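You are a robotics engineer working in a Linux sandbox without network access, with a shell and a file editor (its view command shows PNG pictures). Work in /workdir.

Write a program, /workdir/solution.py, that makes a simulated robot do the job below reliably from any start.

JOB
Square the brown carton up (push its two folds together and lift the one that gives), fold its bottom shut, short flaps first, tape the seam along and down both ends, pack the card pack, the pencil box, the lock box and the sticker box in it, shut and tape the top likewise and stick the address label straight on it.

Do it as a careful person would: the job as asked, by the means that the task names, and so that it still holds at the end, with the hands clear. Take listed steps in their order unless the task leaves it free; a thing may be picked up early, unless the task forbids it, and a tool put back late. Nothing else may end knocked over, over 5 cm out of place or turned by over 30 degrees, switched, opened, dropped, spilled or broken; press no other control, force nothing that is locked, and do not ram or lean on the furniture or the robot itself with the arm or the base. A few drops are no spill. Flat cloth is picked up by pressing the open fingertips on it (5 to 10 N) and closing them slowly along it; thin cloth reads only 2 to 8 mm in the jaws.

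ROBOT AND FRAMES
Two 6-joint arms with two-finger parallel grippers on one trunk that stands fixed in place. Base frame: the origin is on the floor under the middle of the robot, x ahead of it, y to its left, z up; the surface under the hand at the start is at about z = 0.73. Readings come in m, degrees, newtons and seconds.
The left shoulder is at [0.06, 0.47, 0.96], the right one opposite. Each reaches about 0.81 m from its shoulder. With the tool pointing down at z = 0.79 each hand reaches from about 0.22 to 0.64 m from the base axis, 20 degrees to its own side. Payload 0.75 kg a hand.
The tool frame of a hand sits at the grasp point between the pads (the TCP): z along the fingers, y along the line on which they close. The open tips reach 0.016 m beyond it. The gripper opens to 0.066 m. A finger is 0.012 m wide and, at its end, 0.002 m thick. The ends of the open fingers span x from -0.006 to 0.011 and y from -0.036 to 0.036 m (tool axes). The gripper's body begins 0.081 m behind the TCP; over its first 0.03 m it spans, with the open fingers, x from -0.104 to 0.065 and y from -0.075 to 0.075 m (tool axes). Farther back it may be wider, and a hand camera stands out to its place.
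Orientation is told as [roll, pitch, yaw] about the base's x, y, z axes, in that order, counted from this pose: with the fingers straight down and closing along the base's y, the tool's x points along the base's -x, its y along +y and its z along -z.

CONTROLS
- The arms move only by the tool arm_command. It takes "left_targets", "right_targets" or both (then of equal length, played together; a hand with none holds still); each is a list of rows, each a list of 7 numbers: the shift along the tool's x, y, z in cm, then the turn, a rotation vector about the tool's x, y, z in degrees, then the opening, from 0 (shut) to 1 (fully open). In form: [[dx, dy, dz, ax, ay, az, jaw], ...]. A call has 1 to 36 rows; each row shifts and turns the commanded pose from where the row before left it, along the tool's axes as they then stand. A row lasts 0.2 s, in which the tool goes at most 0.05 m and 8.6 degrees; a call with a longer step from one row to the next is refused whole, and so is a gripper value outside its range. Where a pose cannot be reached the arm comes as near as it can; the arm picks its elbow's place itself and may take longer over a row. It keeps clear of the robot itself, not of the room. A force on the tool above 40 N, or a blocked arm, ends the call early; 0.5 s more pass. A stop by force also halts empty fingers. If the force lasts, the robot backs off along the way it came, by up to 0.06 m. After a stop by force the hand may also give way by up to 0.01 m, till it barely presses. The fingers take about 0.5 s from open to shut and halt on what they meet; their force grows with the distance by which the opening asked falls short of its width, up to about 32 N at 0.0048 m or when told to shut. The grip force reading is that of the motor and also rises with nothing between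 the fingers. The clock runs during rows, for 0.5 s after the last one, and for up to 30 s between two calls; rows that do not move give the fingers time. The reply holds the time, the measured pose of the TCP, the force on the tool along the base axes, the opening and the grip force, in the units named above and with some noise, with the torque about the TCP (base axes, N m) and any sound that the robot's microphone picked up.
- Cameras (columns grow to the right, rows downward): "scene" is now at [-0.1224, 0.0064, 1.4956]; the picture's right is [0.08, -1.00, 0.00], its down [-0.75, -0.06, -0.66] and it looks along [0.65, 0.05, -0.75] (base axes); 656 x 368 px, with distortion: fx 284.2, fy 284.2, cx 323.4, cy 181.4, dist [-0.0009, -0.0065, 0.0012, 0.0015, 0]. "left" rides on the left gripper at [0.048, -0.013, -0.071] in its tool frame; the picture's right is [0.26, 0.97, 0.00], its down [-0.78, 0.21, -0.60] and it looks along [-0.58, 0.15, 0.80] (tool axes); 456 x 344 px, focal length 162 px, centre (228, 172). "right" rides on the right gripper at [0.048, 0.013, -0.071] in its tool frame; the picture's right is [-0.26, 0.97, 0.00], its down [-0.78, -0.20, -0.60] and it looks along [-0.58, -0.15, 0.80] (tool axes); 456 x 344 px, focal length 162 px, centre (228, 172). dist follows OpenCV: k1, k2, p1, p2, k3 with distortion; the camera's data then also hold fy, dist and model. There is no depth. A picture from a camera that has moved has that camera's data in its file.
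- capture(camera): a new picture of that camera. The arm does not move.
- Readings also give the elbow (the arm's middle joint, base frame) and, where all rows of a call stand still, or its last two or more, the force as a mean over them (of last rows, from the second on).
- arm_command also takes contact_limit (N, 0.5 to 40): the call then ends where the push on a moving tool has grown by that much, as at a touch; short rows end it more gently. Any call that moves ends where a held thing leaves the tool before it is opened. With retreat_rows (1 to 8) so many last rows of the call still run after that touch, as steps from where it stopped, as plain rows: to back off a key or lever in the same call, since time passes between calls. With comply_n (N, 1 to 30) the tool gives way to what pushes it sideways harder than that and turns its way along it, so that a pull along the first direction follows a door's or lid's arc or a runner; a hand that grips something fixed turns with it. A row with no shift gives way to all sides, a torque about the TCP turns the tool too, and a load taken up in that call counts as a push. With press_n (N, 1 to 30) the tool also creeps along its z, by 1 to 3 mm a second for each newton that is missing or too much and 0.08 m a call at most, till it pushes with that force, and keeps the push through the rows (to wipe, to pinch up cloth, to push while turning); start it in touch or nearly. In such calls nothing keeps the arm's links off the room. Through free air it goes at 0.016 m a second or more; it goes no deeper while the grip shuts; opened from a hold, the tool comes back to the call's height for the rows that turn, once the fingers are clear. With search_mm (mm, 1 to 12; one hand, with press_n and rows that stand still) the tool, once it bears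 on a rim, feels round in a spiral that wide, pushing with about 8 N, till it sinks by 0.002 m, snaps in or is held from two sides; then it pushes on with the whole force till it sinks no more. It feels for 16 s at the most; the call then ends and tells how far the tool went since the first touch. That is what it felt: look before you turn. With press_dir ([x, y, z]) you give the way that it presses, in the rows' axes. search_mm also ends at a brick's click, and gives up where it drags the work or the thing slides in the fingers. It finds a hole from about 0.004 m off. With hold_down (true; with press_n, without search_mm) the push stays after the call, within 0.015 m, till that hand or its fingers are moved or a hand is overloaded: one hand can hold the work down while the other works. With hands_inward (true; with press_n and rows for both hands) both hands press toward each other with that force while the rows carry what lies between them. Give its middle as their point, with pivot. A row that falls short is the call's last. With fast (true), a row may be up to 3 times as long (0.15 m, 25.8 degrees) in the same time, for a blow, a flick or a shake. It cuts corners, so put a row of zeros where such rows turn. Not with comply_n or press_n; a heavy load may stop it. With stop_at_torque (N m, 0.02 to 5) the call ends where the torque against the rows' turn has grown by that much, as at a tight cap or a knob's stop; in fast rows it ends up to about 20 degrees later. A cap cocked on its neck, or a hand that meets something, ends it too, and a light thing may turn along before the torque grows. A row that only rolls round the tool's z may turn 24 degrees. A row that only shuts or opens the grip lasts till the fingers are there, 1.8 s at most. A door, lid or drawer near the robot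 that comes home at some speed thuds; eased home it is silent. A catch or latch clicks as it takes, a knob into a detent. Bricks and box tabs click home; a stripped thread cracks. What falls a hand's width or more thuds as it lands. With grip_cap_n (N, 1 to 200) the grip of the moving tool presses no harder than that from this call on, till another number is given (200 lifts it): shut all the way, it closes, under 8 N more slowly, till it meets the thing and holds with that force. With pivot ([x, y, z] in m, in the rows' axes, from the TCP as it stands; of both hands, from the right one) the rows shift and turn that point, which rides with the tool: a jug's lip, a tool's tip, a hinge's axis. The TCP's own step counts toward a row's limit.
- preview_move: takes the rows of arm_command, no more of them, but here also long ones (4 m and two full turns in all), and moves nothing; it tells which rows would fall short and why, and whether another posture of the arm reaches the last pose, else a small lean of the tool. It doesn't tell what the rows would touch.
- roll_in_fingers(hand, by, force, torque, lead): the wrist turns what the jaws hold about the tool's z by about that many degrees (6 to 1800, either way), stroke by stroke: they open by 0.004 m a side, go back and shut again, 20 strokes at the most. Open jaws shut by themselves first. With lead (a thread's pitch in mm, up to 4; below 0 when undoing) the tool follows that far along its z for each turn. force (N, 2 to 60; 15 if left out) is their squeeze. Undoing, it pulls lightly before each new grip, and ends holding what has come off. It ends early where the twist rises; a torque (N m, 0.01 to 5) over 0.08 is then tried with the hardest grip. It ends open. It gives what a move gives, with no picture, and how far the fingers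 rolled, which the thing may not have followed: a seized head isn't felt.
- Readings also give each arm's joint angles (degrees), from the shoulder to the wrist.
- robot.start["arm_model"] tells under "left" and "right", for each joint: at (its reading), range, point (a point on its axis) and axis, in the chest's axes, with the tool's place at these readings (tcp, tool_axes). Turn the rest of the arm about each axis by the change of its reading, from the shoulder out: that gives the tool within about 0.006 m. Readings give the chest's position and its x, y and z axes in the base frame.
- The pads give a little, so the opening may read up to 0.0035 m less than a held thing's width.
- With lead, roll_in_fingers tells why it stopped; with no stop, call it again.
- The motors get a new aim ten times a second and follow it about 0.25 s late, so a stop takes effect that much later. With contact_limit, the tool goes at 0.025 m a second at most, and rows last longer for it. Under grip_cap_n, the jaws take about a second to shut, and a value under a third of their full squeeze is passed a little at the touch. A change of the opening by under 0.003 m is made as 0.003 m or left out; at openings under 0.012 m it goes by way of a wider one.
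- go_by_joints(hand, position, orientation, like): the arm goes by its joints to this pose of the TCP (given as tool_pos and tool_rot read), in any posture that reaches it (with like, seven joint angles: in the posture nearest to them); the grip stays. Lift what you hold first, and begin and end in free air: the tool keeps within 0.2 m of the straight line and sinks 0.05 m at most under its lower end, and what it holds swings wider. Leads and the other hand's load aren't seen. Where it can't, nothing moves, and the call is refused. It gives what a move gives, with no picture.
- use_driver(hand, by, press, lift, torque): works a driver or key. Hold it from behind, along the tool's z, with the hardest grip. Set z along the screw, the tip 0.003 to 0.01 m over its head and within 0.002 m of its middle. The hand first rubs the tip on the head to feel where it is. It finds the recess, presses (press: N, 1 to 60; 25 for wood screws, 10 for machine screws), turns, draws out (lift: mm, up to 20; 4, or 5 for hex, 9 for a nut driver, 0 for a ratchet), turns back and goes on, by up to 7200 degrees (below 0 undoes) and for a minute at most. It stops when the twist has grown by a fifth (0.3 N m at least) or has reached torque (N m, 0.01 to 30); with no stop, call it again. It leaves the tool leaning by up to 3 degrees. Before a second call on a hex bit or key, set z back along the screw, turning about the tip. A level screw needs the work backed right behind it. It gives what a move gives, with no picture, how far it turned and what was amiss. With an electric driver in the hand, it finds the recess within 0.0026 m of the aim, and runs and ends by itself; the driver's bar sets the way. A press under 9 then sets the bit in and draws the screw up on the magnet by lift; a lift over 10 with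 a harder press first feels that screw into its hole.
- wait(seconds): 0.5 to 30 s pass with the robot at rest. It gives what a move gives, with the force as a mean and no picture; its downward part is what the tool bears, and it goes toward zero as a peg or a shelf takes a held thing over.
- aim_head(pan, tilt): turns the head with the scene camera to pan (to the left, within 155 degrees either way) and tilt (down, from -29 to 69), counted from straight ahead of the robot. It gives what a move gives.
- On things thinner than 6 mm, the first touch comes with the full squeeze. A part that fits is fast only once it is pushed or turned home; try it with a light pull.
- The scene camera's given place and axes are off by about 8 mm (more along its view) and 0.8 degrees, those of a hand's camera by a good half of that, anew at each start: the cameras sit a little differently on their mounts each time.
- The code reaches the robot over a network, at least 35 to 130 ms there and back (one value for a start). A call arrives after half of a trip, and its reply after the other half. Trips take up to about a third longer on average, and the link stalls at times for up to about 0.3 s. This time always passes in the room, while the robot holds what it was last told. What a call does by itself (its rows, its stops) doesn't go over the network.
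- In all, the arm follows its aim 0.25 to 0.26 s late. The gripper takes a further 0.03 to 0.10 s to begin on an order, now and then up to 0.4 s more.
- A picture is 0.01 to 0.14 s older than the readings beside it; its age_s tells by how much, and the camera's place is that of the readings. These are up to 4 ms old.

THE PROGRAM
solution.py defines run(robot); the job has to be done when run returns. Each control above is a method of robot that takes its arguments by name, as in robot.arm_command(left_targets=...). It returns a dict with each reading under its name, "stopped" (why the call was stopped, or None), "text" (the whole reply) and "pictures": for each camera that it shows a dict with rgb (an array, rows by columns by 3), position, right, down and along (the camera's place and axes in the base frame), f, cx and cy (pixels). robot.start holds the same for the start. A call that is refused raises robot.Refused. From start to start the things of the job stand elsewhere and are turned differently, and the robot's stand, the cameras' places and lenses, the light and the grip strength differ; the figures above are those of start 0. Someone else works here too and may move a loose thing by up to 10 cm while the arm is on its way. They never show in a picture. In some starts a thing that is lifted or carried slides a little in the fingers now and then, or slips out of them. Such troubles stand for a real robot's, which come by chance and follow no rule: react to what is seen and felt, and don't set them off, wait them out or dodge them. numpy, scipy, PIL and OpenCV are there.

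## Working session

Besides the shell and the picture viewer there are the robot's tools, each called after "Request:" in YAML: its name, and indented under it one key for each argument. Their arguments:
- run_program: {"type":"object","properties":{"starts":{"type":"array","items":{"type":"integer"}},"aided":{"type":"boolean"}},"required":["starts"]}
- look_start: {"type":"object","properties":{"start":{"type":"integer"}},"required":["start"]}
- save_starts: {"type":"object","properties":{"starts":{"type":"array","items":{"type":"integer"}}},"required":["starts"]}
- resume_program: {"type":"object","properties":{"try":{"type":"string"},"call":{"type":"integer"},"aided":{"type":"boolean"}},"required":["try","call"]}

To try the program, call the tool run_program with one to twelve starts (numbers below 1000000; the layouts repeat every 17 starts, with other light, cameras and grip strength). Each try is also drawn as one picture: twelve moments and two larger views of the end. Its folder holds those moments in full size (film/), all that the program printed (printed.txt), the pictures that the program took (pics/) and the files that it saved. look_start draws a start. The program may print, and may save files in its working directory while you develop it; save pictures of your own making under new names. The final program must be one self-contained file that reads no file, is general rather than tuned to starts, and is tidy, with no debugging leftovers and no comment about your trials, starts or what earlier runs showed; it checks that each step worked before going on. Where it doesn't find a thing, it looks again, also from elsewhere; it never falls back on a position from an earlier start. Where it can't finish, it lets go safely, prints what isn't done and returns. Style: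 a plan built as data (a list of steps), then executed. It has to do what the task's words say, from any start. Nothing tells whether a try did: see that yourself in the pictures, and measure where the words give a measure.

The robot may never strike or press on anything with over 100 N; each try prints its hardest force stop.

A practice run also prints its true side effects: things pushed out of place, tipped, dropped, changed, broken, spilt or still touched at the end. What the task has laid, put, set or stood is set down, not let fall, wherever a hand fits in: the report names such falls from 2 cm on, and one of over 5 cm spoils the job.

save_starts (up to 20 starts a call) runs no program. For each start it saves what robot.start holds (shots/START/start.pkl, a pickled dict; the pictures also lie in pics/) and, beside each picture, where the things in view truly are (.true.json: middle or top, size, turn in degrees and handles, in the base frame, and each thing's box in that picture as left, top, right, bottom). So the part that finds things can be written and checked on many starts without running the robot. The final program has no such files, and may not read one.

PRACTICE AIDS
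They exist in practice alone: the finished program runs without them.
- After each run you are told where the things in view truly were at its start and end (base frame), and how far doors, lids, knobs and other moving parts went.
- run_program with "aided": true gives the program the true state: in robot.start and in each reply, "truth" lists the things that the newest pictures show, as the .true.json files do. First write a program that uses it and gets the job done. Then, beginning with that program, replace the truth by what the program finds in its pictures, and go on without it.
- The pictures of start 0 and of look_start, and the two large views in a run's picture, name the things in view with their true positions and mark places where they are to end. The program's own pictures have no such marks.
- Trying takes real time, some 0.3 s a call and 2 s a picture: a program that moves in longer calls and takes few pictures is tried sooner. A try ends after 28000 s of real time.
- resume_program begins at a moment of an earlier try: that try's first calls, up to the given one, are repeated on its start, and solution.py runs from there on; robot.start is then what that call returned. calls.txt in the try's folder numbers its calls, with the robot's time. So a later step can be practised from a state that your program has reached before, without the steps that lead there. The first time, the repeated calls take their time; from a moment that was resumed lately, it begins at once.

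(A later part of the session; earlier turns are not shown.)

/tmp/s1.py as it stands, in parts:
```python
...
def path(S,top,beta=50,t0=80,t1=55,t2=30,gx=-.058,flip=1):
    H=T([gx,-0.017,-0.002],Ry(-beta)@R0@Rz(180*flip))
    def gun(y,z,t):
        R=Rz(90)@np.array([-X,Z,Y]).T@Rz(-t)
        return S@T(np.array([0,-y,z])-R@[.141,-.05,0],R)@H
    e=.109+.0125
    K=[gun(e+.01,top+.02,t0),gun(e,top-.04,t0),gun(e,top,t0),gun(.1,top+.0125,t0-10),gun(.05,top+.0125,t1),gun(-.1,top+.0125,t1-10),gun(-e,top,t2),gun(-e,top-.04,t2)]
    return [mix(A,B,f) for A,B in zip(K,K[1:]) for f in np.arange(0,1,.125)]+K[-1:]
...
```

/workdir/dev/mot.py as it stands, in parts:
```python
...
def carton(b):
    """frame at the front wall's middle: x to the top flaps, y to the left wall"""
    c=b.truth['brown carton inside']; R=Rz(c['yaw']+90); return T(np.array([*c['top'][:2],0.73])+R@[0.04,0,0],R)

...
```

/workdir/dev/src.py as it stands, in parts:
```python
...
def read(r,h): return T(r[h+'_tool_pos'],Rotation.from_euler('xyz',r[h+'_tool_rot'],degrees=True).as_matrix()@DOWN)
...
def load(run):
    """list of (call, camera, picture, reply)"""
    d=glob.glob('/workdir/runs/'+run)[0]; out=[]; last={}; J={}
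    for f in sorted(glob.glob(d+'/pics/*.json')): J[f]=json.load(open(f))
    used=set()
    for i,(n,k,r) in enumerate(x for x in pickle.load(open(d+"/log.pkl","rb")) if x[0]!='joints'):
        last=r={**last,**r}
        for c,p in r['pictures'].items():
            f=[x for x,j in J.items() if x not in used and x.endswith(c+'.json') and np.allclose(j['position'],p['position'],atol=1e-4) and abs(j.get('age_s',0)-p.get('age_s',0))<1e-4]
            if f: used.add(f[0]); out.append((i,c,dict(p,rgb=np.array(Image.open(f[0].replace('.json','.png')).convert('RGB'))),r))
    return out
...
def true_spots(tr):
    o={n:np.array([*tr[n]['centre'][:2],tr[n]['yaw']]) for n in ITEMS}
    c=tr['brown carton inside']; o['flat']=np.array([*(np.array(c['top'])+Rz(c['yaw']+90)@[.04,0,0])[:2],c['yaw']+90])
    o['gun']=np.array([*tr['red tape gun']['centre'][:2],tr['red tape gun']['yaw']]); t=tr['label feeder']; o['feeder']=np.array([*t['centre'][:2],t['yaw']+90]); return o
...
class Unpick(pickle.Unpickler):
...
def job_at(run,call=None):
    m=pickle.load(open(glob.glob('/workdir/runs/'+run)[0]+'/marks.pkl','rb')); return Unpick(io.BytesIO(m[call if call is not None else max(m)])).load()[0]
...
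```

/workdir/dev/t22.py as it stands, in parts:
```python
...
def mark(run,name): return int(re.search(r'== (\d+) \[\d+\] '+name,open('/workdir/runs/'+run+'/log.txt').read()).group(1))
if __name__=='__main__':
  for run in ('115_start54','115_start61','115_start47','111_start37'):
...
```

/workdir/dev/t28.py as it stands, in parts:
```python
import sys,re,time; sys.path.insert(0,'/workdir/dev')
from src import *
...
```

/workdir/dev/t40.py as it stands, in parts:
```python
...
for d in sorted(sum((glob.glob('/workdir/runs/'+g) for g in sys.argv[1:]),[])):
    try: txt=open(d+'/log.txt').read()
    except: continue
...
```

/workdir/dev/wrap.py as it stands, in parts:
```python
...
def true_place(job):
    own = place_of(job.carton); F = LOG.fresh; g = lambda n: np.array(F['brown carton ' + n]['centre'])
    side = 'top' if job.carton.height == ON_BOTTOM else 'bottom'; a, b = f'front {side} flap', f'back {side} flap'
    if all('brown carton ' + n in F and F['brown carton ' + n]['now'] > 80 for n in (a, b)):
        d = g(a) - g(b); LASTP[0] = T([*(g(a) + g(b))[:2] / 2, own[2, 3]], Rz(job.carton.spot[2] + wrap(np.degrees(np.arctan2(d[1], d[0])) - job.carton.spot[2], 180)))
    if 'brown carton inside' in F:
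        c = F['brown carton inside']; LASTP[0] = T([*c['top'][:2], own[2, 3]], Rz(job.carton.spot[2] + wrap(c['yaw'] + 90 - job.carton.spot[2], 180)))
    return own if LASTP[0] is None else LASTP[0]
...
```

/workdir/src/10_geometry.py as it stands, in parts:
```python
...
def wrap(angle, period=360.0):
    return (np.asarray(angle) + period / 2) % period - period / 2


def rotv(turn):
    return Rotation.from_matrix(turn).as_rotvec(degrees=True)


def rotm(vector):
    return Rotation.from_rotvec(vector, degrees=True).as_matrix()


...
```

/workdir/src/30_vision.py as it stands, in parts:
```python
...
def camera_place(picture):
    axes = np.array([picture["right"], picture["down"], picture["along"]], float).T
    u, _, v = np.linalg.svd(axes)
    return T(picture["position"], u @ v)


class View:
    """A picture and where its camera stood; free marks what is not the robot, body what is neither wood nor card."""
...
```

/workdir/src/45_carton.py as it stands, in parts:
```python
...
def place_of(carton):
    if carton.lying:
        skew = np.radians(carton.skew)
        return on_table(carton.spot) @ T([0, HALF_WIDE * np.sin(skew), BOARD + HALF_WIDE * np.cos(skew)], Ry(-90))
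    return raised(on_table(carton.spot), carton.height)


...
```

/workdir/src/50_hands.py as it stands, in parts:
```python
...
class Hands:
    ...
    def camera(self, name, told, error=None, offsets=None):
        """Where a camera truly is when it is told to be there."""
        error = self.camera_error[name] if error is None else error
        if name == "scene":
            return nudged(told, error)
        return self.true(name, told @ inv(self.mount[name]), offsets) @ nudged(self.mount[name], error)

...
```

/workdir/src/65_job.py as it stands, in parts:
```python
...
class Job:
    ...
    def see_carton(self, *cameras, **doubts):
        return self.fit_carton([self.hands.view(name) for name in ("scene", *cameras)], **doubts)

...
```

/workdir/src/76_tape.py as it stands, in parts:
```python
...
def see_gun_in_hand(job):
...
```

```bash
cd /workdir && cat > dev/t41.py <<'E'
# lateral error of the roller at the two looks of each taping pass
import sys,re; sys.path.insert(0,'/workdir/dev')
from src import *
from scipy.optimize import least_squares
def true_gun(g,guess):
    d=np.subtract(g['handles'][0],g['centre'])
    def res(v):
        R=rotm(v)@guess
        return np.r_[(R@[-.0937,-.017,0]-d)*1000,wrap(np.degrees(np.arctan2(R[1,0],R[0,0]))-g['yaw'])*np.hypot(R[0,0],R[1,0])*2,(np.degrees(np.arccos(R[2,2]))-g['tilt'])*2,v*.05]
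    return T(g['centre'],rotm(least_squares(res,np.zeros(3)).x)@guess)
def true_place(job,F):
    own=place_of(job.carton); g=lambda n:np.array(F['brown carton '+n]['centre'])
    side='top' if job.carton.height==ON_BOTTOM else 'bottom'
    for a,b,turn in ((f'left {side} flap',f'right {side} flap',90),(f'front {side} flap',f'back {side} flap',0)):
        if all('brown carton '+n in F and F['brown carton '+n]['now']>80 for n in (a,b)):
            d=g(a)-g(b); return T([*(g(a)+g(b))[:2]/2,own[2,3]],Rz(job.carton.spot[2]+wrap(np.degrees(np.arctan2(d[1],d[0]))+turn-job.carton.spot[2],180)))
def cases(globs):
  for d in sorted(sum((glob.glob('/workdir/runs/'+g) for g in globs),[])):
    run=d.split('/')[-1]; txt=open(d+'/log.txt').read(); L=None
    for m in re.finditer(r'== (\d+) \[\d+\] tape the (\w+)\n(.*?)\n== (\d+)',txt,re.S):
        if 'Trouble' in m[3]: continue
        L=L or load(run); a,b=int(m[1]),int(m[4]); job=job_at(run,a)
        if not job.hands.load['right'].weight: continue
        pics=[x for x in L if a<x[0]<b]; looks=[]
        for k,x in enumerate(pics):
            if x[1]=='right': looks.append(pics[k:k+3])
        yield run,m[2],job,looks
if __name__=='__main__':
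  out=[]
  for run,side,job,looks in cases(sys.argv[1:]):
    out.append((run,side,job,looks))
  import copyreg
  class Pick(pickle.Pickler):
    def persistent_id(s,o): return o.__name__ if isinstance(o,type) and globals().get(o.__name__) is o else None
  Pick(open('/tmp/tapes.pkl','wb')).dump(out); print(len(out))
E
time python3 dev/t41.py '129_*' '135_*' '128_*' && cat > dev/t42.py <<'E'
import sys; sys.path.insert(0,'/workdir/dev')
from t41 import *
import t41
def mk(job,x):
    i,c,p,r=x; v=View(p,job.hands.camera(c,camera_place(p))); v.name,v.told,v.reply=c,camera_place(p),r; return v
res=[]
for run,side,job,looks in Unpick(open('/tmp/tapes.pkl','rb')).load():
    line=f'{run} {side:6}'; row=[]
    for look in looks[:2]:
        job.hands.reading=look[0][3]; V=[mk(job,x) for x in look]; it=iter(V); job.hands.view=lambda n:next(it)
        see_gun_in_hand(job); job.see_carton(shift=.005,flaps=1)
        F={t['name']:t for v in V for t in v.reply['truth']}
        G=job.hands.at('right')@inv(job.gun_hold); P=place_of(job.carton); Pt=true_place(job,F)
        if Pt is None or 'red tape gun' not in F: line+=' | -'; continue
        Gt=true_gun(F['red tape gun'],G[:3,:3]); ro=app(G,ROLLER); rt=app(Gt,ROLLER)
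        ec=(app(inv(Pt),ro)-app(inv(P),ro))*1000; eg=(app(inv(Pt),rt)-app(inv(Pt),ro))*1000
        line+=' | carton %5.1f %5.1f gun %5.1f %5.1f %5.1f tot %5.1f turn %s'%(*ec[:2],*eg,ec[0]+eg[0],(Pt[:3,:3].T@rotv(Gt[:3,:3]@G[:3,:3].T)).round())
        row.append([ec[0],eg[0],ec[0]+eg[0]])
    print(line); res+=row[-1:]
print(np.mean(res,0),np.std(res,0))
E
python3 dev/t42.py
```

```text
49
128_start61 bottom | carton  13.8   0.5 gun  -3.6  11.2  10.5 tot  10.2 turn [1. 0. 1.] | carton   9.8  -0.4 gun  -2.9   8.7  11.1 tot   6.9 turn [0. 0. 0.]
128_start61 top    | carton   3.5   1.4 gun  -2.6  10.4   9.3 tot   0.8 turn [ 1. -0.  1.] | carton   2.4   0.4 gun  -0.3   7.3   9.5 tot   2.1 turn [ 0. -0.  1.]
128_start64 bottom | carton   8.6   2.0 gun   3.2   8.9  11.3 tot  11.8 turn [ 1. -0. -0.] | carton   5.0  -0.0 gun   5.8   5.0  11.5 tot  10.8 turn [ 0. -1. -1.]
128_start64 top    | carton  -3.0   0.3 gun   3.8   7.8  11.2 tot   0.8 turn [ 1. -1. -1.] | carton  -2.5  -0.7 gun   8.2   5.3  11.7 tot   5.7 turn [ 1. -1. -2.]
128_start66 bottom | carton  16.7   3.5 gun  -5.3   5.0   9.6 tot  11.4 turn [ 1. -2. -1.] | carton  11.3   3.2 gun  -5.4   3.5   9.9 tot   5.9 turn [ 0. -1. -0.]
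128_start66 top    | carton  10.0   3.2 gun  -3.5   4.2   9.7 tot   6.5 turn [ 1. -2. -3.] | carton   8.2   3.9 gun  -6.5   4.6  10.3 tot   1.8 turn [ 1. -1. -0.]
128_start67 bottom | carton  18.2  -2.6 gun  -8.8  14.9   8.8 tot   9.4 turn [ 2. -0. -0.] | carton  15.1  -6.1 gun  -7.7  12.2   9.1 tot   7.3 turn [ 1. -0.  3.]
128_start67 top    | carton   9.1  -4.8 gun  -4.3  13.4   8.7 tot   4.8 turn [ 2. -1. -2.] | carton   7.9  -7.4 gun  -6.2  13.4   9.1 tot   1.7 turn [2. 0. 1.]
128_start68 bottom | carton   7.0   4.2 gun   4.2   2.4   7.7 tot  11.1 turn [ 1. -1. -1.] | carton   5.3   2.1 gun   7.7   0.3   7.0 tot  12.9 turn [ 0. -1. -2.]
128_start68 top    | carton  -0.9   4.4 gun   3.0  -1.5   5.1 tot   2.1 turn [-0.  0.  0.] | carton  -2.0   3.9 gun   8.1   2.1   7.9 tot   6.1 turn [ 1. -1. -4.]
128_start69 bottom | carton   6.5   4.5 gun   4.6   3.7  13.6 tot  11.1 turn [ 0. -1. -0.] | carton   4.2   4.7 gun   0.3   0.8  12.7 tot   4.5 turn [-1.  1.  2.]
128_start70 bottom | carton  15.3   6.1 gun  -2.2   8.0   9.4 tot  13.0 turn [ 1. -1. -1.] | carton  11.7   4.3 gun  -3.9   6.6   8.8 tot   7.8 turn [0. 1. 1.]
128_start70 top    | carton   4.1   4.9 gun   0.7   7.3   9.9 tot   4.8 turn [ 1. -1. -2.] | carton   2.1   4.4 gun  -2.1   8.4   9.9 tot  -0.0 turn [ 1. -0.  2.]
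128_start71 bottom | carton  16.0  -0.7 gun  -5.9  11.1   9.4 tot  10.1 turn [ 1. -1.  0.] | carton  13.7  -2.8 gun  -3.8   8.3   8.5 tot   9.9 turn [-0. -1. -0.]
128_start71 top    | carton   6.7  -1.0 gun  -5.2  11.5   8.3 tot   1.5 turn [ 1. -1. -1.] | carton   6.4  -2.0 gun  -1.9   9.9   9.2 tot   4.5 turn [ 0. -1. -2.]
128_start73 bottom | carton  14.4   0.9 gun  -2.7  15.0   8.5 tot  11.7 turn [1. 0. 1.] | carton  11.2  -1.8 gun  -0.6  14.6   9.5 tot  10.7 turn [ 1. -0. -1.]
128_start73 top    | carton   3.5   0.6 gun  -0.1  11.4   7.9 tot   3.4 turn [1. 0. 1.] | carton   3.2   0.7 gun   0.1  12.5   8.6 tot   3.3 turn [ 1. -1.  0.]
128_start74 bottom | carton  16.7   8.3 gun  -5.6   2.6   7.5 tot  11.1 turn [ 1. -0. -1.] | carton  12.4   4.4 gun  -2.7   0.3   7.7 tot   9.7 turn [ 0. -0. -1.]
128_start74 top    | carton   6.0   6.5 gun  -3.3   3.0   7.7 tot   2.7 turn [ 1. -0. -0.] | carton   5.8   6.3 gun  -2.0  -0.4   7.6 tot   3.8 turn [-0. -1.  0.]
128_start75 bottom | carton  12.4  -2.3 gun  -0.7   4.9   6.9 tot  11.6 turn [ 0. -1.  0.] | carton   8.1  -3.2 gun  -1.0   3.5   7.2 tot   7.1 turn [-0. -0.  1.]
128_start75 top    | carton   2.8  -1.3 gun   4.5   6.0   7.8 tot   7.3 turn [ 0. -2. -1.] | carton   2.9  -2.7 gun   0.0   1.0   6.5 tot   3.0 turn [-1. -0. -0.]
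129_start55 bottom | carton  20.0  -4.4 gun -10.2  16.2   7.5 tot   9.9 turn [2. 0. 1.] | carton  16.9  -6.9 gun  -9.6  15.0  10.5 tot   7.3 turn [2. 0. 2.]
129_start55 top    | carton   9.5  -5.4 gun  -6.7  15.5   8.0 tot   2.8 turn [ 2. -0. -1.] | carton   8.6  -6.9 gun  -8.6  16.4  10.4 tot  -0.0 turn [2. 1. 1.]
129_start69 bottom | carton   6.4   4.8 gun   0.6   3.7  13.5 tot   7.0 turn [0. 0. 2.] | carton   1.7   4.8 gun   0.8  -1.3  12.1 tot   2.5 turn [-1.  1.  1.]
129_start69 top    | carton  -2.7   5.8 gun   1.9   2.5  13.0 tot  -0.9 turn [0. 0. 1.] | carton  -3.4   5.3 gun  -0.4   1.7  13.2 tot  -3.9 turn [0. 1. 1.]
129_start72 bottom | carton  15.1  -6.2 gun  -5.5  16.5   8.2 tot   9.7 turn [ 2. -0.  1.] | carton  12.0  -9.5 gun  -1.7  14.5   8.4 tot  10.3 turn [ 1. -1. -2.]
129_start72 top    | carton   5.8  -7.8 gun  -1.6  16.9   8.3 tot   4.2 turn [ 2. -1. -1.] | carton   4.2  -7.7 gun   0.1  14.7   9.1 tot   4.3 turn [ 1. -1. -2.]
129_start76 bottom | carton  14.5  -1.5 gun   0.0  11.5   6.8 tot  14.5 turn [ 1.  0. -1.] | carton  10.8  -7.1 gun   1.9  11.2   7.8 tot  12.7 turn [ 1. -0. -0.]
129_start76 top    | carton   2.1  -2.1 gun   2.6  12.6   6.7 tot   4.7 turn [ 1. -1. -0.] | carton   1.4  -3.1 gun   0.2  11.0   7.5 tot   1.6 turn [1. 1. 1.]
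129_start77 bottom | carton  15.0   4.2 gun  -1.9   8.6   7.8 tot  13.1 turn [ 1.  0. -1.] | carton  11.6   0.1 gun  -2.5  10.3  11.6 tot   9.1 turn [ 2.  0. -0.]
129_start77 top    | carton   6.1   3.2 gun  -1.7   8.1   9.0 tot   4.3 turn [ 1.  0. -1.] | carton   4.6   1.5 gun  -2.1   9.2  12.0 tot   2.5 turn [2. 0. 1.]
129_start79 bottom | carton  13.0   3.4 gun  -2.5  10.4   9.7 tot  10.5 turn [1. 0. 1.] | carton  11.1  -1.4 gun  -1.5  10.2   9.0 tot   9.6 turn [1. 0. 1.]
129_start79 top    | carton   2.4   1.3 gun  -1.4  10.1   9.2 tot   1.0 turn [1. 0. 0.] | carton   1.9   0.8 gun   1.0   9.2  10.1 tot   2.9 turn [ 1.  0. -1.]
129_start80 bottom | carton  -1.2  -2.0 gun  13.7   7.0   9.5 tot  12.5 turn [-0.  0.  0.] | carton  -2.1  -1.0 gun  12.9   5.5   8.7 tot  10.8 turn [-1.  0.  1.]
129_start80 top    | carton  -9.9  -0.3 gun  11.5   5.6   8.4 tot   1.6 turn [-0.  1.  1.] | carton -11.1  -0.8 gun  16.1   6.2   8.9 tot   5.0 turn [-0. -1. -1.]
129_start81 bottom | carton   8.7   2.4 gun   3.0  10.6  10.7 tot  11.7 turn [1. 0. 1.] | carton   6.5   0.3 gun   4.9  11.2  11.1 tot  11.4 turn [ 2.  0. -1.]
129_start81 top    | carton  -0.7   1.6 gun   5.0   8.0  10.3 tot   4.2 turn [ 1. -0.  2.] | carton  -1.4   0.3 gun   6.3   8.3   9.5 tot   4.9 turn [1. 0. 1.]
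129_start82 bottom | carton   9.6  -1.4 gun   4.1   4.6   6.7 tot  13.7 turn [ 1. -0. -1.] | carton   8.6  -2.6 gun   5.3   6.8   7.3 tot  13.9 turn [ 1. -1. -1.]
129_start82 top    | carton  -0.7   0.8 gun   6.3   7.9   7.7 tot   5.6 turn [ 2. -1.  1.] | carton  -1.4   1.2 gun   4.8   6.3   7.4 tot   3.4 turn [ 1. -1.  2.]
129_start83 bottom | carton  17.3   5.7 gun  -6.8   3.9  10.7 tot  10.5 turn [ 1. -1. -0.] | carton  13.8   3.3 gun  -4.3   4.4  11.0 tot   9.5 turn [ 1. -1. -1.]
129_start83 top    | carton   8.5   5.7 gun  -9.5   4.3  10.4 tot  -1.0 turn [ 1.  0. -0.] | carton   7.1   5.1 gun  -4.6   4.3  11.0 tot   2.5 turn [ 1. -0. -2.]
129_start84 bottom | carton  16.5  -6.2 gun  -0.4  14.8   6.8 tot  16.1 turn [ 2. -1. -2.] | carton  15.0  -5.0 gun  -2.8  12.1   6.3 tot  12.2 turn [ 1. -0. -1.]
129_start84 top    | carton   9.5  -4.3 gun  -4.3  14.1   6.3 tot   5.2 turn [2. 0. 1.] | carton   7.6  -3.7 gun  -0.5  11.7   6.6 tot   7.1 turn [ 1. -1. -1.]
135_start85 bottom | carton  10.0   3.2 gun   1.9   8.7   9.5 tot  11.8 turn [ 2. -1.  0.] | carton   6.8   1.6 gun   4.5   5.3   9.6 tot  11.3 turn [ 1. -1. -1.]
135_start85 top    | carton  -0.1   2.2 gun   2.1   7.7   9.0 tot   2.0 turn [ 2. -1. -0.] | carton  -1.1   0.8 gun   4.2   7.6   9.8 tot   3.1 turn [ 2. -0. -0.]
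135_start86 bottom | carton   8.3   3.3 gun   4.8   6.9   8.8 tot  13.1 turn [0. 1. 1.] | carton   4.3   0.8 gun   5.7   6.5   7.9 tot  10.0 turn [ 1.  1. -0.]
135_start86 top    | carton  -1.9   1.0 gun   6.8   3.7   7.6 tot   4.9 turn [0. 1. 0.] | carton  -3.7   1.0 gun   6.1   3.2   3.5 tot   2.4 turn [ 0.  2. -2.]
135_start90 bottom | carton   4.5  -3.2 gun  12.0   5.3   8.4 tot  16.6 turn [-0. -4.  3.] | carton   1.6  -1.2 gun   9.2   5.6  11.5 tot  10.8 turn [-0. -4. -2.]
135_start90 top    | carton  -4.4  -0.3 gun  -0.1   9.0   9.6 tot  -4.4 turn [1. 0. 1.] | carton  -5.8  -0.8 gun   8.3   8.1  12.0 tot   2.5 turn [ 1. -3. -5.]
[5.474 0.751 6.225] [6.042 5.467 4.055]
real	0m31.690s
user	0m28.700s
sys	0m1.113s
```

```bash
cd /workdir && python3 - <<'E'
import sys; sys.path.insert(0,'/workdir/dev')
from t41 import *
D=Unpick(open('/tmp/tapes.pkl','rb')).load()
for k in (0,1):
  for x in D[k][3][1]:
    print(x[1],[t for t in x[3]['truth'] if 'carton' in t['name'] and 'leaf' not in t['name']][:9] if x[1]=='scene' and x is D[k][3][1][1] else '')
E
```

```text
right 
scene [{'name': 'brown carton', 'centre': [0.315, -0.156, 0.851], 'size': [0.21, 0.091, 0.004], 'yaw': -38.0, 'tilt': 90, 'foot_top_z': [0.806, 0.897]}, {'name': 'brown carton inside', 'top': [0.362, -0.096, 0.891], 'size': [0.198, 0.138], 'yaw': -38.0}, {'name': 'brown carton left bottom flap', 'centre': [0.31, -0.057, 0.893], 'handles': [[0.348, -0.058, 0.893]], 'moves': 'turns', 'axis': [0.65, 0.76, 0.0], 'pivot': [0.281, -0.032, 0.893], 'now': 90.0, 'shut_open': [90.0, 0.0]}, {'name': 'brown carton front bottom flap', 'centre': [0.338, -0.126, 0.899], 'handles': [[0.33, -0.082, 0.901]], 'moves': 'turns', 'axis': [-0.79, 0.61, 0.0], 'pivot': [0.315, -0.156, 0.897], 'now': 86.6, 'shut_open': [90.0, 0.0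]}, {'name': 'brown carton back bottom flap', 'centre': [0.391, -0.069, 0.897], 'handles': [[0.4, -0.114, 0.897]], 'moves': 'turns', 'axis': [0.79, -0.61, 0.0], 'pivot': [0.414, -0.039, 0.897], 'now': 90.3, 'shut_open': [90.0, 0.0]}, {'name': 'brown carton left wall', 'centre': [0.281, -0.032, 0.851], 'moves': 'turns', 'axis': [0.0, 0.0, 1.0], 'pivot': [0.331, 0.024, 0.851], 'now': 87.4, 'shut_open': [90.0, 0.0]}, {'name': 'brown carton back wall', 'centre': [0.415, -0.039, 0.851], 'moves': 'turns', 'axis': [0.0, 0.0, 1.0], 'pivot': [0.496, -0.105, 0.851], 'now': 92.6, 'shut_open': [90.0, 0.0]}, {'name': 'brown carton left top flap', 'centre': [0.28, -0.032, 0.771], 'handles': [[0.28, -0.032, 0.742]], 'moves': 'turns', 'axis': [-0.65, -0.76, 0.0], 'pivot': [0.281, -0.032, 0.81], 'now': -0.4, 'shut_open': [90.0, 0.0]}, {'name': 'brown carton front top flap', 'centre': [0.317, -0.154, 0.768], 'handles': [[0.318, -0.153, 0.738]], 'moves': 'turns', 'axis': [0.79, -0.61, 0.0], 'pivot': [0.315, -0.156, 0.806], 'now': 4.1, 'shut_open': [90.0, 0.0]}]
scene 
right 
scene [{'name': 'brown carton', 'centre': [0.413, -0.038, 0.777], 'size': [0.21, 0.091, 0.004], 'yaw': -39.0, 'tilt': 90, 'foot_top_z': [0.732, 0.823]}, {'name': 'brown carton inside', 'top': [0.364, -0.097, 0.738], 'size': [0.198, 0.138], 'yaw': -39.0}, {'name': 'brown carton left top flap', 'centre': [0.314, -0.054, 0.819], 'handles': [[0.338, -0.072, 0.819]], 'moves': 'turns', 'axis': [0.6, 0.8, 0.0], 'pivot': [0.284, -0.031, 0.819], 'now': 90.0, 'shut_open': [90.0, 0.0]}, {'name': 'brown carton front top flap', 'centre': [0.388, -0.067, 0.823], 'handles': [[0.369, -0.09, 0.823]], 'moves': 'turns', 'axis': [0.77, -0.63, 0.0], 'pivot': [0.413, -0.038, 0.823], 'now': 90.3, 'shut_open': [90.0, 0.0]}, {'name': 'brown carton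 back top flap', 'centre': [0.344, -0.131, 0.825], 'handles': [[0.363, -0.108, 0.827]], 'moves': 'turns', 'axis': [-0.77, 0.63, 0.0], 'pivot': [0.32, -0.16, 0.823], 'now': 86.5, 'shut_open': [90.0, 0.0]}, {'name': 'brown carton left wall', 'centre': [0.284, -0.031, 0.777], 'moves': 'turns', 'axis': [0.0, 0.0, -1.0], 'pivot': [0.24, -0.092, 0.777], 'now': 87.4, 'shut_open': [90.0, 0.0]}, {'name': 'brown carton left bottom flap', 'centre': [0.314, -0.054, 0.735], 'handles': [[0.324, -0.091, 0.735]], 'moves': 'turns', 'axis': [-0.6, -0.8, 0.0], 'pivot': [0.284, -0.031, 0.736], 'now': 89.7, 'shut_open': [90.0, 0.0]}, {'name': 'brown carton back wall', 'centre': [0.32, -0.16, 0.777], 'moves': 'turns', 'axis': [0.0, 0.0, -1.0], 'pivot': [0.403, -0.226, 0.777], 'now': 92.6, 'shut_open': [90.0, 0.0]}, {'name': 'brown carton right top flap', 'centre': [0.418, -0.144, 0.819], 'handles': [[0.395, -0.126, 0.819]], 'moves': 'turns', 'axis': [-0.6, -0.8, 0.0], 'pivot': [0.449, -0.167, 0.819], 'now': 90.0, 'shut_open': [90.0, 0.0]}]
scene 
```

```bash
cd /workdir && python3 - <<'E'
s=open('dev/t41.py').read()
a=s.index("    for a,b,turn in"); b=s.index("def cases")
s=s[:a]+"""    a,b=(F.get(f'brown carton {w} {side} flap') for w in ('front','back'))
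    if a and b: return T([*np.add(a['pivot'],b['pivot'])[:2]/2,own[2,3]],Rz(job.carton.spot[2]+wrap(np.degrees(np.arctan2(a['axis'][1],a['axis'][0]))+90-job.carton.spot[2],180)))
"""+s[b:]
open('dev/t41.py','w').write(s)
E
python3 dev/t42.py | sed 's/carton//g; s/_start/ /; s/turn//g' | cut -c1-150
```

```text
128 61 bottom |   -0.7  -1.1 gun  -2.5  11.5  10.5 tot  -3.2  [1. 0. 1.] |   -0.4  -1.0 gun  -2.1   9.0  11.1 tot  -2.6  [0. 0. 0.]
128 61 top    |   -1.0   1.0 gun  -2.4  10.4   9.3 tot  -3.4  [ 1. -0.  1.] |   -1.1   0.7 gun  -0.1   7.3   9.5 tot  -1.2  [ 0. -0.  1.]
128 64 bottom |   -4.1   0.4 gun   3.9   8.6  11.3 tot  -0.1  [ 1. -0. -0.] |   -4.0  -0.2 gun   6.2   4.5  11.5 tot   2.3  [ 0. -1. -1.]
128 64 top    |   -6.3  -0.5 gun   3.9   7.7  11.2 tot  -2.3  [ 1. -1. -1.] |   -4.9  -1.0 gun   8.3   5.1  11.7 tot   3.4  [ 1. -1. -2.]
128 66 bottom |    4.3   3.1 gun  -4.9   5.4   9.6 tot  -0.6  [ 1. -2. -1.] |    2.4   2.1 gun  -5.1   4.0   9.9 tot  -2.7  [ 0. -1. -0.]
128 66 top    |    5.7   3.6 gun  -3.4   4.3   9.7 tot   2.3  [ 1. -2. -3.] |    5.3   3.2 gun  -6.4   4.7  10.3 tot  -1.1  [ 1. -1. -0.]
128 67 bottom |    4.8  -5.1 gun  -7.5  15.6   8.8 tot  -2.7  [ 2. -0. -0.] |    5.2  -6.6 gun  -6.7  12.8   9.1 tot  -1.5  [ 1. -0.  3.]
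128 67 top    |    5.1  -5.4 gun  -3.9  13.5   8.7 tot   1.2  [ 2. -1. -2.] |    5.2  -7.2 gun  -5.8  13.5   9.1 tot  -0.7  [2. 0. 1.]
128 68 bottom |   -5.2   2.7 gun   4.3   2.0   7.7 tot  -0.8  [ 1. -1. -1.] |   -4.7   2.2 gun   7.6  -0.4   7.0 tot   2.9  [ 0. -1. -2.]
128 68 top    |   -4.3   4.0 gun   3.0  -1.5   5.1 tot  -1.3  [-0.  0.  0.] |   -5.2   3.6 gun   8.2   1.9   7.9 tot   3.0  [ 1. -1. -4.]
128 69 bottom |   -5.3   4.2 gun   4.9   3.3  13.6 tot  -0.4  [ 0. -1. -0.] |   -4.9   3.8 gun   0.4   0.8  12.7 tot  -4.6  [-0.  1.  2.]
128 70 bottom |    2.1   2.8 gun  -1.5   8.2   9.4 tot   0.6  [ 1. -1. -1.] |    2.2   2.7 gun  -3.3   6.9   8.8 tot  -1.1  [0. 1. 1.]
128 70 top    |    1.3   4.5 gun   0.9   7.2   9.9 tot   2.2  [ 1. -1. -2.] |    0.4   4.7 gun  -2.0   8.5   9.9 tot  -1.5  [ 1. -0.  2.]
128 71 bottom |    3.4  -3.2 gun  -5.0  11.5   9.4 tot  -1.5  [ 1. -1.  0.] |    4.4  -3.3 gun  -3.1   8.5   8.5 tot   1.3  [-0. -1. -0.]
128 71 top    |    4.4  -1.8 gun  -5.0  11.6   8.3 tot  -0.5  [ 1. -1. -1.] |    4.0  -1.7 gun  -1.7  10.0   9.2 tot   2.3  [ 0. -1. -2.]
128 73 bottom |    1.1  -2.0 gun  -1.5  15.2   8.5 tot  -0.3  [1. 0. 1.] |    1.0  -2.3 gun   0.6  14.6   9.5 tot   1.6  [ 1. -0. -1.]
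128 73 top    |    0.3   0.6 gun   0.2  11.4   7.9 tot   0.5  [1. 0. 1.] |    1.0   0.5 gun   0.4  12.5   8.6 tot   1.4  [ 1. -1.  0.]
128 74 bottom |    3.2   4.7 gun  -5.3   3.1   7.5 tot  -2.1  [ 1. -0. -1.] |    2.7   4.5 gun  -2.7   0.6   7.7 tot   0.0  [ 0. -0. -1.]
128 74 top    |    1.9   7.0 gun  -3.2   3.0   7.7 tot  -1.4  [ 1. -0. -0.] |    3.4   6.4 gun  -2.0  -0.3   7.6 tot   1.4  [-0. -1.  0.]
128 75 bottom |   -0.3  -3.5 gun  -0.3   4.9   6.9 tot  -0.6  [ 0. -1.  0.] |   -0.5  -3.8 gun  -0.7   3.6   7.2 tot  -1.2  [-0. -0.  1.]
128 75 top    |   -1.0  -1.6 gun   4.7   5.9   7.8 tot   3.7  [ 0. -2. -1.] |   -0.7  -3.1 gun   0.0   1.0   6.5 tot  -0.7  [-1. -0. -0.]
129 55 bottom |    7.4  -7.6 gun  -8.8  17.0   7.5 tot  -1.4  [2. 0. 1.] |    6.3  -8.2 gun  -8.2  15.9  10.5 tot  -1.9  [2. 0. 2.]
129 55 top    |    6.5  -6.0 gun  -6.4  15.6   8.0 tot   0.1  [ 2. -0. -1.] |    6.2  -6.7 gun  -8.3  16.6  10.4 tot  -2.0  [2. 1. 1.]
129 69 bottom |   -5.7   4.8 gun   0.9   3.6  13.5 tot  -4.8  [0. 0. 2.] |   -7.3   4.6 gun   0.7  -1.4  12.1 tot  -6.6  [-1.  1.  1.]
129 69 top    |   -4.9   5.5 gun   1.9   2.5  13.0 tot  -2.9  [0. 0. 1.] |   -4.9   4.7 gun  -0.4   1.8  13.2 tot  -5.3  [0. 1. 1.]
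129 72 bottom |    3.0  -8.9 gun  -4.2  16.9   8.2 tot  -1.2  [ 2. -0.  1.] |    1.8 -10.0 gun  -0.4  14.6   8.4 tot   1.4  [ 1. -1. -2.]
129 72 top    |    2.0  -9.0 gun  -1.2  16.9   8.3 tot   0.8  [ 2. -1. -1.] |    1.3  -8.8 gun   0.5  14.7   9.1 tot   1.8  [ 1. -1. -2.]
129 76 bottom |    1.2  -4.1 gun   1.0  11.5   6.8 tot   2.2  [ 1.  0. -1.] |    0.8  -7.3 gun   2.8  11.1   7.8 tot   3.6  [ 1. -0. -0.]
129 76 top    |   -0.7  -2.5 gun   2.9  12.5   6.7 tot   2.1  [ 1. -1. -0.] |   -0.9  -2.8 gun   0.4  11.0   7.5 tot  -0.4  [1. 1. 1.]
129 77 bottom |    1.9   1.3 gun  -1.2   8.7   7.8 tot   0.7  [ 1.  0. -1.] |    2.3  -0.6 gun  -1.6  10.4  11.6 tot   0.7  [ 2.  0. -0.]
129 77 top    |    2.7   3.0 gun  -1.6   8.1   9.0 tot   1.1  [ 1.  0. -1.] |    2.1   2.1 gun  -1.8   9.2  12.0 tot   0.3  [2. 0. 1.]
129 79 bottom |    2.1   0.6 gun  -1.8  10.6   9.7 tot   0.3  [1. 0. 1.] |    1.8  -1.7 gun  -0.7  10.3   9.0 tot   1.1  [1. 0. 1.]
129 79 top    |   -0.6   1.2 gun  -1.2  10.1   9.2 tot  -1.9  [1. 0. 0.] |   -0.3   1.1 gun   1.2   9.2  10.1 tot   0.9  [ 1.  0. -1.]
129 80 bottom |  -12.9  -1.0 gun  14.3   5.9   9.5 tot   1.4  [-0.  0.  0.] |  -12.4  -1.2 gun  13.3   4.4   8.7 tot   1.0  [-1.  0.  1.]
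129 80 top    |  -13.5   0.2 gun  11.6   5.4   8.4 tot  -1.9  [-0.  1.  1.] |  -14.0  -0.9 gun  16.2   5.8   8.9 tot   2.3  [-0. -1. -1.]
129 81 bottom |   -3.6   0.0 gun   3.8  10.3  10.7 tot   0.3  [1. 0. 1.] |   -4.0  -0.4 gun   5.9  10.7  11.1 tot   1.9  [ 2.  0. -1.]
129 81 top    |   -5.0   0.8 gun   5.2   7.9  10.3 tot   0.1  [ 1. -0.  2.] |   -3.9   0.4 gun   6.4   8.2   9.5 tot   2.5  [1. 0. 1.]
129 82 bottom |   -1.6  -1.7 gun   4.4   4.3   6.7 tot   2.8  [ 1. -0. -1.] |   -2.0  -2.4 gun   5.7   6.4   7.3 tot   3.8  [ 1. -1. -1.]
129 82 top    |   -3.7   0.4 gun   6.5   7.7   7.7 tot   2.8  [ 2. -1.  1.] |   -3.7   0.7 gun   4.9   6.2   7.4 tot   1.2  [ 1. -1.  2.]
129 83 bottom |    5.6   2.0 gun  -6.4   4.4  10.7 tot  -0.9  [ 1. -1. -0.] |    4.8   3.1 gun  -3.9   4.7  11.0 tot   0.9  [ 1. -1. -1.]
129 83 top    |    4.6   4.7 gun  -9.4   4.5  10.4 tot  -4.8  [ 1.  0. -0.] |    4.6   5.0 gun  -4.5   4.4  11.0 tot   0.1  [ 1. -0. -2.]
129 84 bottom |    2.4  -6.0 gun   1.0  14.7   6.8 tot   3.4  [ 1. -1. -2.] |    4.1  -6.0 gun  -1.7  12.3   6.3 tot   2.5  [ 1. -0. -1.]
129 84 top    |    5.9  -4.4 gun  -4.0  14.2   6.3 tot   1.9  [2. 0. 1.] |    5.3  -4.5 gun  -0.3  11.8   6.6 tot   5.0  [ 1. -1. -1.]
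135 85 bottom |   -1.9   1.9 gun   2.5   8.5   9.5 tot   0.6  [ 2. -1.  0.] |   -1.9   1.9 gun   4.9   4.9   9.6 tot   3.0  [ 1. -1. -1.]
135 85 top    |   -3.8   2.0 gun   2.3   7.7   9.0 tot  -1.5  [ 2. -1. -0.] |   -3.4   0.8 gun   4.3   7.5   9.8 tot   0.9  [ 2. -0. -0.]
135 86 bottom |   -5.4   0.5 gun   5.4   6.4   8.8 tot  -0.0  [1. 1. 1.] |   -6.4   0.9 gun   6.3   5.9   7.9 tot  -0.2  [ 1.  1. -0.]
135 86 top    |   -4.3   0.9 gun   6.8   3.6   7.6 tot   2.5  [0. 1. 0.] |   -5.3   1.0 gun   6.2   3.1   3.5 tot   0.9  [ 0.  2. -2.]
135 90 bottom |   -7.6  -0.2 gun  12.4   4.3   8.4 tot   4.8  [-0. -4.  3.] |   -7.6  -2.0 gun   9.6   4.8  11.5 tot   2.0  [-1. -4. -2.]
135 90 top    |   -7.3  -0.0 gun   0.1   9.0   9.6 tot  -7.2  [1. 0. 1.] |   -8.0  -1.1 gun   8.4   8.0  12.0 tot   0.4  [ 1. -3. -5.]
[-0.683  1.146  0.462] [4.757 5.362 2.311]
```

```bash
cd /workdir && wc -l src/*.py && cat src/72_erect.py
```

```text
   144 src/10_geometry.py
    90 src/20_arm.py
   249 src/30_vision.py
   274 src/40_things.py
    55 src/45_carton.py
   316 src/50_hands.py
    49 src/55_survey.py
    96 src/60_holds.py
    70 src/62_sketches.py
   155 src/65_job.py
   220 src/70_boxes.py
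   157 src/72_erect.py
   145 src/74_fold.py
   212 src/76_tape.py
    96 src/77_turn.py
   115 src/80_label.py
    90 src/90_plan.py
  2533 total
# ---------------------------------------------------------------- opening the carton and standing it up

FOLD_GAP = 0.012
LIFT = ((0.05, 0.97, 0.13, -10), (0.12, 1.01, 0.45, -14), (0.3, 1.045, 0.8, -7), (0.75, 1.02, 1.0, 0), (1, 0.985, 1.03, 0))


def choose_spots(job):
    """Where the flat carton is squeezed, where it opens, where it is shut and taped, and where it is packed."""
    flat = job.spots["flat"]
    job.choose("opening", np.arange(0.39, 0.47, 0.02), np.arange(-0.24, -0.07, 0.02), (-10, 0, 10), lambda spot: 0.01 * spot[1])
    job.choose("working", np.arange(0.37, 0.44, 0.01), np.arange(-0.13, -0.04, 0.015), (45, 50, 55, 60))
    job.choose("packing", np.arange(0.34, 0.43, 0.01), np.arange(-0.04, 0.05, 0.01), (-31, -24, -17))
    job.choose("popping", flat[0] + np.arange(-7, 5) * 0.015, flat[1] + np.arange(-5, 9) * 0.015, (flat[2], -20, 0),
               lambda spot: 0.03 * np.linalg.norm((spot - flat)[:2]) + 0.008 * (spot[2] != flat[2]))


def slide_flat(job):
    """Draws the flat carton under the fingertips to where both hands can get at its folds."""
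    hands = job.hands
    if job.carton:
        if find([hands.view(name) for name in ("scene", *SIDE)], "flat", job.carton.spot) is None:
            return
        job.carton = None
        del hands.room["carton"]
    least = lambda spot: min(value for name, value in job.room_at(SKETCHES["popping"], spot).items() if name not in ITEMS)
    for _ in range(5):
        flat, goal = job.look_for("flat", *SIDE), job.chosen["popping"]
        if least(flat) > min(0.008, least(goal) - 0.004):
            job.chosen["popping"] = flat
            return
        turning = abs(goal[2] - flat[2]) > 6
        way = [mix(on_table(flat), on_table(goal if turning else [*goal[:2], flat[2]]), share) for share in np.linspace(0, 1, 7)]
        push = lambda grip, k: 3 * unit((way[-1] @ grip - way[0] @ grip)[:3, 3]) * (k > 0) - 8 * Z
        aims = lambda hand, grip: [pressing(hand, place @ grip, push(grip, k)) for k, place in enumerate(way)]
        grips = {}
        for hand in SIDE if turning else ["right"]:
            ys = {"left": (0.06, 0.02), "right": (-0.17, -0.2) if turning else (-0.09, -0.13, -0.17)}[hand]
            options = [tip([x, y, 0.011], Rz(turn) @ DOWN) for y in ys for x in (0, -0.08, 0.08) for turn in END[hand] * np.arange(0, -181, -45)]
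            room = lambda grip: hands.clearance(hand, [raised(way[0] @ grip, 0.035), *(raised(aim, 0.03) for aim in aims(hand, grip))], 1, ["flat"])
            grips[hand] = max(options, key=lambda grip: min(0.03, room(grip)))
        hands.travel({hand: raised(way[0] @ grip, 0.035) for hand, grip in grips.items()}, {hand: 1 for hand in grips})
        hands.move({hand: aims(hand, grip) for hand, grip in grips.items()}, step=0.01, turn=3, jolts=1)
        hands.move({hand: raised(way[-1] @ grip, 0.05) for hand, grip in grips.items()}, step=0.02)
        job.note("flat", spot_of(way[-1]))
        hands.rest()
    raise Trouble("the flat carton would not slide into reach")


def squeezing(flat, angle, roll, leans, force):
    """The aims for a squeeze. The left arm is wound up by 14 N at most; beyond that the right one pushes it back.

    Until the carton gives, the left fingertips stay down on the table, whatever the force.
    """
    (left, left_push), (right, right_push) = opening(flat, angle, roll, leans, force).values()
    aim = pressing("left", left, left_push * min(1, 14 / max(force, 1)), TIP_CORNER)
    give = (aim - pressing("left", left, left_push, TIP_CORNER))[:3, 3] @ flat[:3, 1] * flat[:3, 1]
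    lift = max(0, app(aim - left, TIP_CORNER)[2]) * (angle <= 35)
    return {"left": raised(aim, -lift), "right": pressing("right", shifted(right, give), right_push, TIP_CORNER)}


def square_up(job):
    """Pushes the folds together, lifts the right one, and bends the creases on past square so that they stay open."""
    hands, end = job.hands, on_table(job.chosen["opening"])
    spot, gape = (job.carton.spot, job.carton.skew + 90) if job.carton else (job.spots["flat"], 0)
    if gape > 50:
        return
    flat, levels = on_table(spot) @ T(-FOLD_GAP * Y), {hand: 0.0 for hand in SIDE}
    posture = lambda angle, force: np.array([angle, 0, *FOLD_LEANS.values(), force])
    folds = opening(on_table(spot), gape, 0, FOLD_LEANS.values(), 0)
    beside = lambda z: {hand: shifted(pose, flat[:3, :3] @ [0, END[hand] * FOLD_GAP, z]) for hand, (pose, _) in folds.items()}
    span = lambda: np.linalg.norm(np.subtract(*(app(hands.at(hand), TIP_CORNER) for hand in SIDE)))

    def squeeze(start, stage, count):
        stages = [start + (stage - start) * share for share in shares(count)]
        places = [mix(flat, end, np.interp(angle, (35, 70), (0, 1)) if start[0] < 70 else 1) for angle, *_ in stages]
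        aims = [squeezing(place, angle, roll, leans, force) for place, (angle, roll, *leans, force) in zip(places, stages)]
        hands.move({hand: [raised(aim[hand], levels[hand]) for aim in aims] for hand in SIDE}, step=0.008, turn=4, jolts=1)
        return stage

    def feel_table():
        for z in np.arange(0.003, -0.008, -0.002):
            hands.move({"left": beside(-0.005)["left"], "right": beside(z)["right"]}, step=0.004, jolts=1)
            levels.update({hand: hands.tips(hand)[2] - app(pose, 0.016 * Z)[2] - 0.0005 for hand, pose in beside(0).items()})
            if levels["right"] > z + 0.0015:
                break
        if max(levels.values()) > 0.007:
            raise Trouble("a finger has come down on the carton")

    def close_in():
        """Just over the table, the left hand pushes the carton up against the right one."""
        hands.move({hand: raised(pose, levels[hand] + 0.001 * (hand == "left")) for hand, pose in beside(0).items()})
        aim = shifted(squeezing(flat, gape, 0, FOLD_LEANS.values(), 8)["left"], -0.004 * flat[:3, 1])
        hands.move({"left": raised(aim, app(hands.aim["left"] - aim, TIP_CORNER)[2])}, step=0.008, turn=4, jolts=1)
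        return posture(gape, 8)

    def pop(stage):
        stage = squeeze(stage, posture(5, 12), 3)
        shut = span()
        for push in (posture(16, 17), np.r_[OPENING[0, :4], 18], np.r_[OPENING[0, :4], 22]):
            stage = squeeze(stage, push, 4)
            if span() < 0.325:
                raise Trouble("the fingers have slipped off the folds")
            if span() < shut - 0.007 and stage[0] > 30:
                return stage
        squeeze(stage, posture(3, 3), 6)
        raise Trouble("the carton would not give")

    hands.travel(beside(0.04), {hand: 0.7 for hand in SIDE})
    if not gape and spot_fit([hands.view("scene")], "flat", spot, (0.003, 0.003, 1)).score < 0.45:
        raise Trouble("the carton is not where it was")
    job.note("flat", None)
    job.note_carton(Carton(spot, gape - 88, OPEN, ON_FLAPS, True))
    job.maybe = [job.carton._replace(skew=skew) for skew in (-75, -60, -45, -25)]
    hands.move(beside(0.008), step=0.012)
    hands.settle(*SIDE)
    if not gape:
        feel_table()
    stage = close_in() if gape else pop(close_in())
    for next_stage in OPENING[int(gape > 35):]:
        stage = squeeze(stage, next_stage, 1 + int(abs(next_stage[0] - stage[0]) / 6))
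    resting = opening(end, 62, 0, (50, 0), 0)
    hands.move({"left": [shifted(resting["left"][0], end[:3, :3] @ [0, 0.015, 0.004])], "right": resting["right"][0]}, step=0.01)
    hands.move({"left": raised(hands.aim["left"], 0.05), "right": shifted(resting["right"][0], [0, -0.03, 0.04])}, step=0.02)
    job.note_carton(spot=job.chosen["opening"], skew=LYING_SKEW)
    hands.rest()
    if not job.see_carton(*SIDE, skew=8) or job.carton.skew < -40:
        raise Trouble("the carton has not stayed open")


def stand_up(job):
    """Lifts the open carton by its upper bottom flap, which swings it upright, and stands it on its top flaps."""
    hands, tube = job.hands, job.carton
    if not tube.lying:
        return
    standing = Carton(spot_of(on_table(job.chosen["working"]) @ STANDING), LYING_SKEW, OPEN, ON_FLAPS)
    job.maybe = [tube, standing]
    pinch = place_of(tube) @ roof_pinch(tube.skew)
    before = shifted(raised(pinch, -0.024), on_table(tube.spot)[:3, :3] @ [-0.03, 0, 0])
    hands.travel({"right": raised(before, 0.06)}, {"right": 1})
    job.confirm_carton()
    hands.move({"right": [before, raised(pinch, -0.024)]}, step=0.012)
    hands.play({"right": [raised(pinch, z) for z in (-0.02, -0.016, -0.01, -0.005, 0, 0)]}, {"right": 0}, grip_cap_n=200)
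    if not 0.001 < hands.gap("right") < 0.008:
        raise Trouble("the carton's flap is not between the fingers")
    end = place_of(standing) @ roof_pinch(LYING_SKEW, 0)
    way = [T([*mix(pinch, end, along)[:2, 3], height], Rz(aside) @ mix(pinch, end, turned)[:3, :3]) for along, height, turned, aside in LIFT]
    hands.move({"right": way}, step=0.015, turn=5)
    hands.move({"right": pressing("right", end, -3 * Z)}, step=0.005)
    hands.grip({"right": 0.6})
    hands.move({"right": backed(end, 0.06)}, step=0.02)
    job.note_carton(standing)
    hands.rest("right")
    if not job.see_carton(*SIDE, shift=0.015, skew=10):
        raise Trouble("the carton does not stand upright")
    job.maybe = []
```

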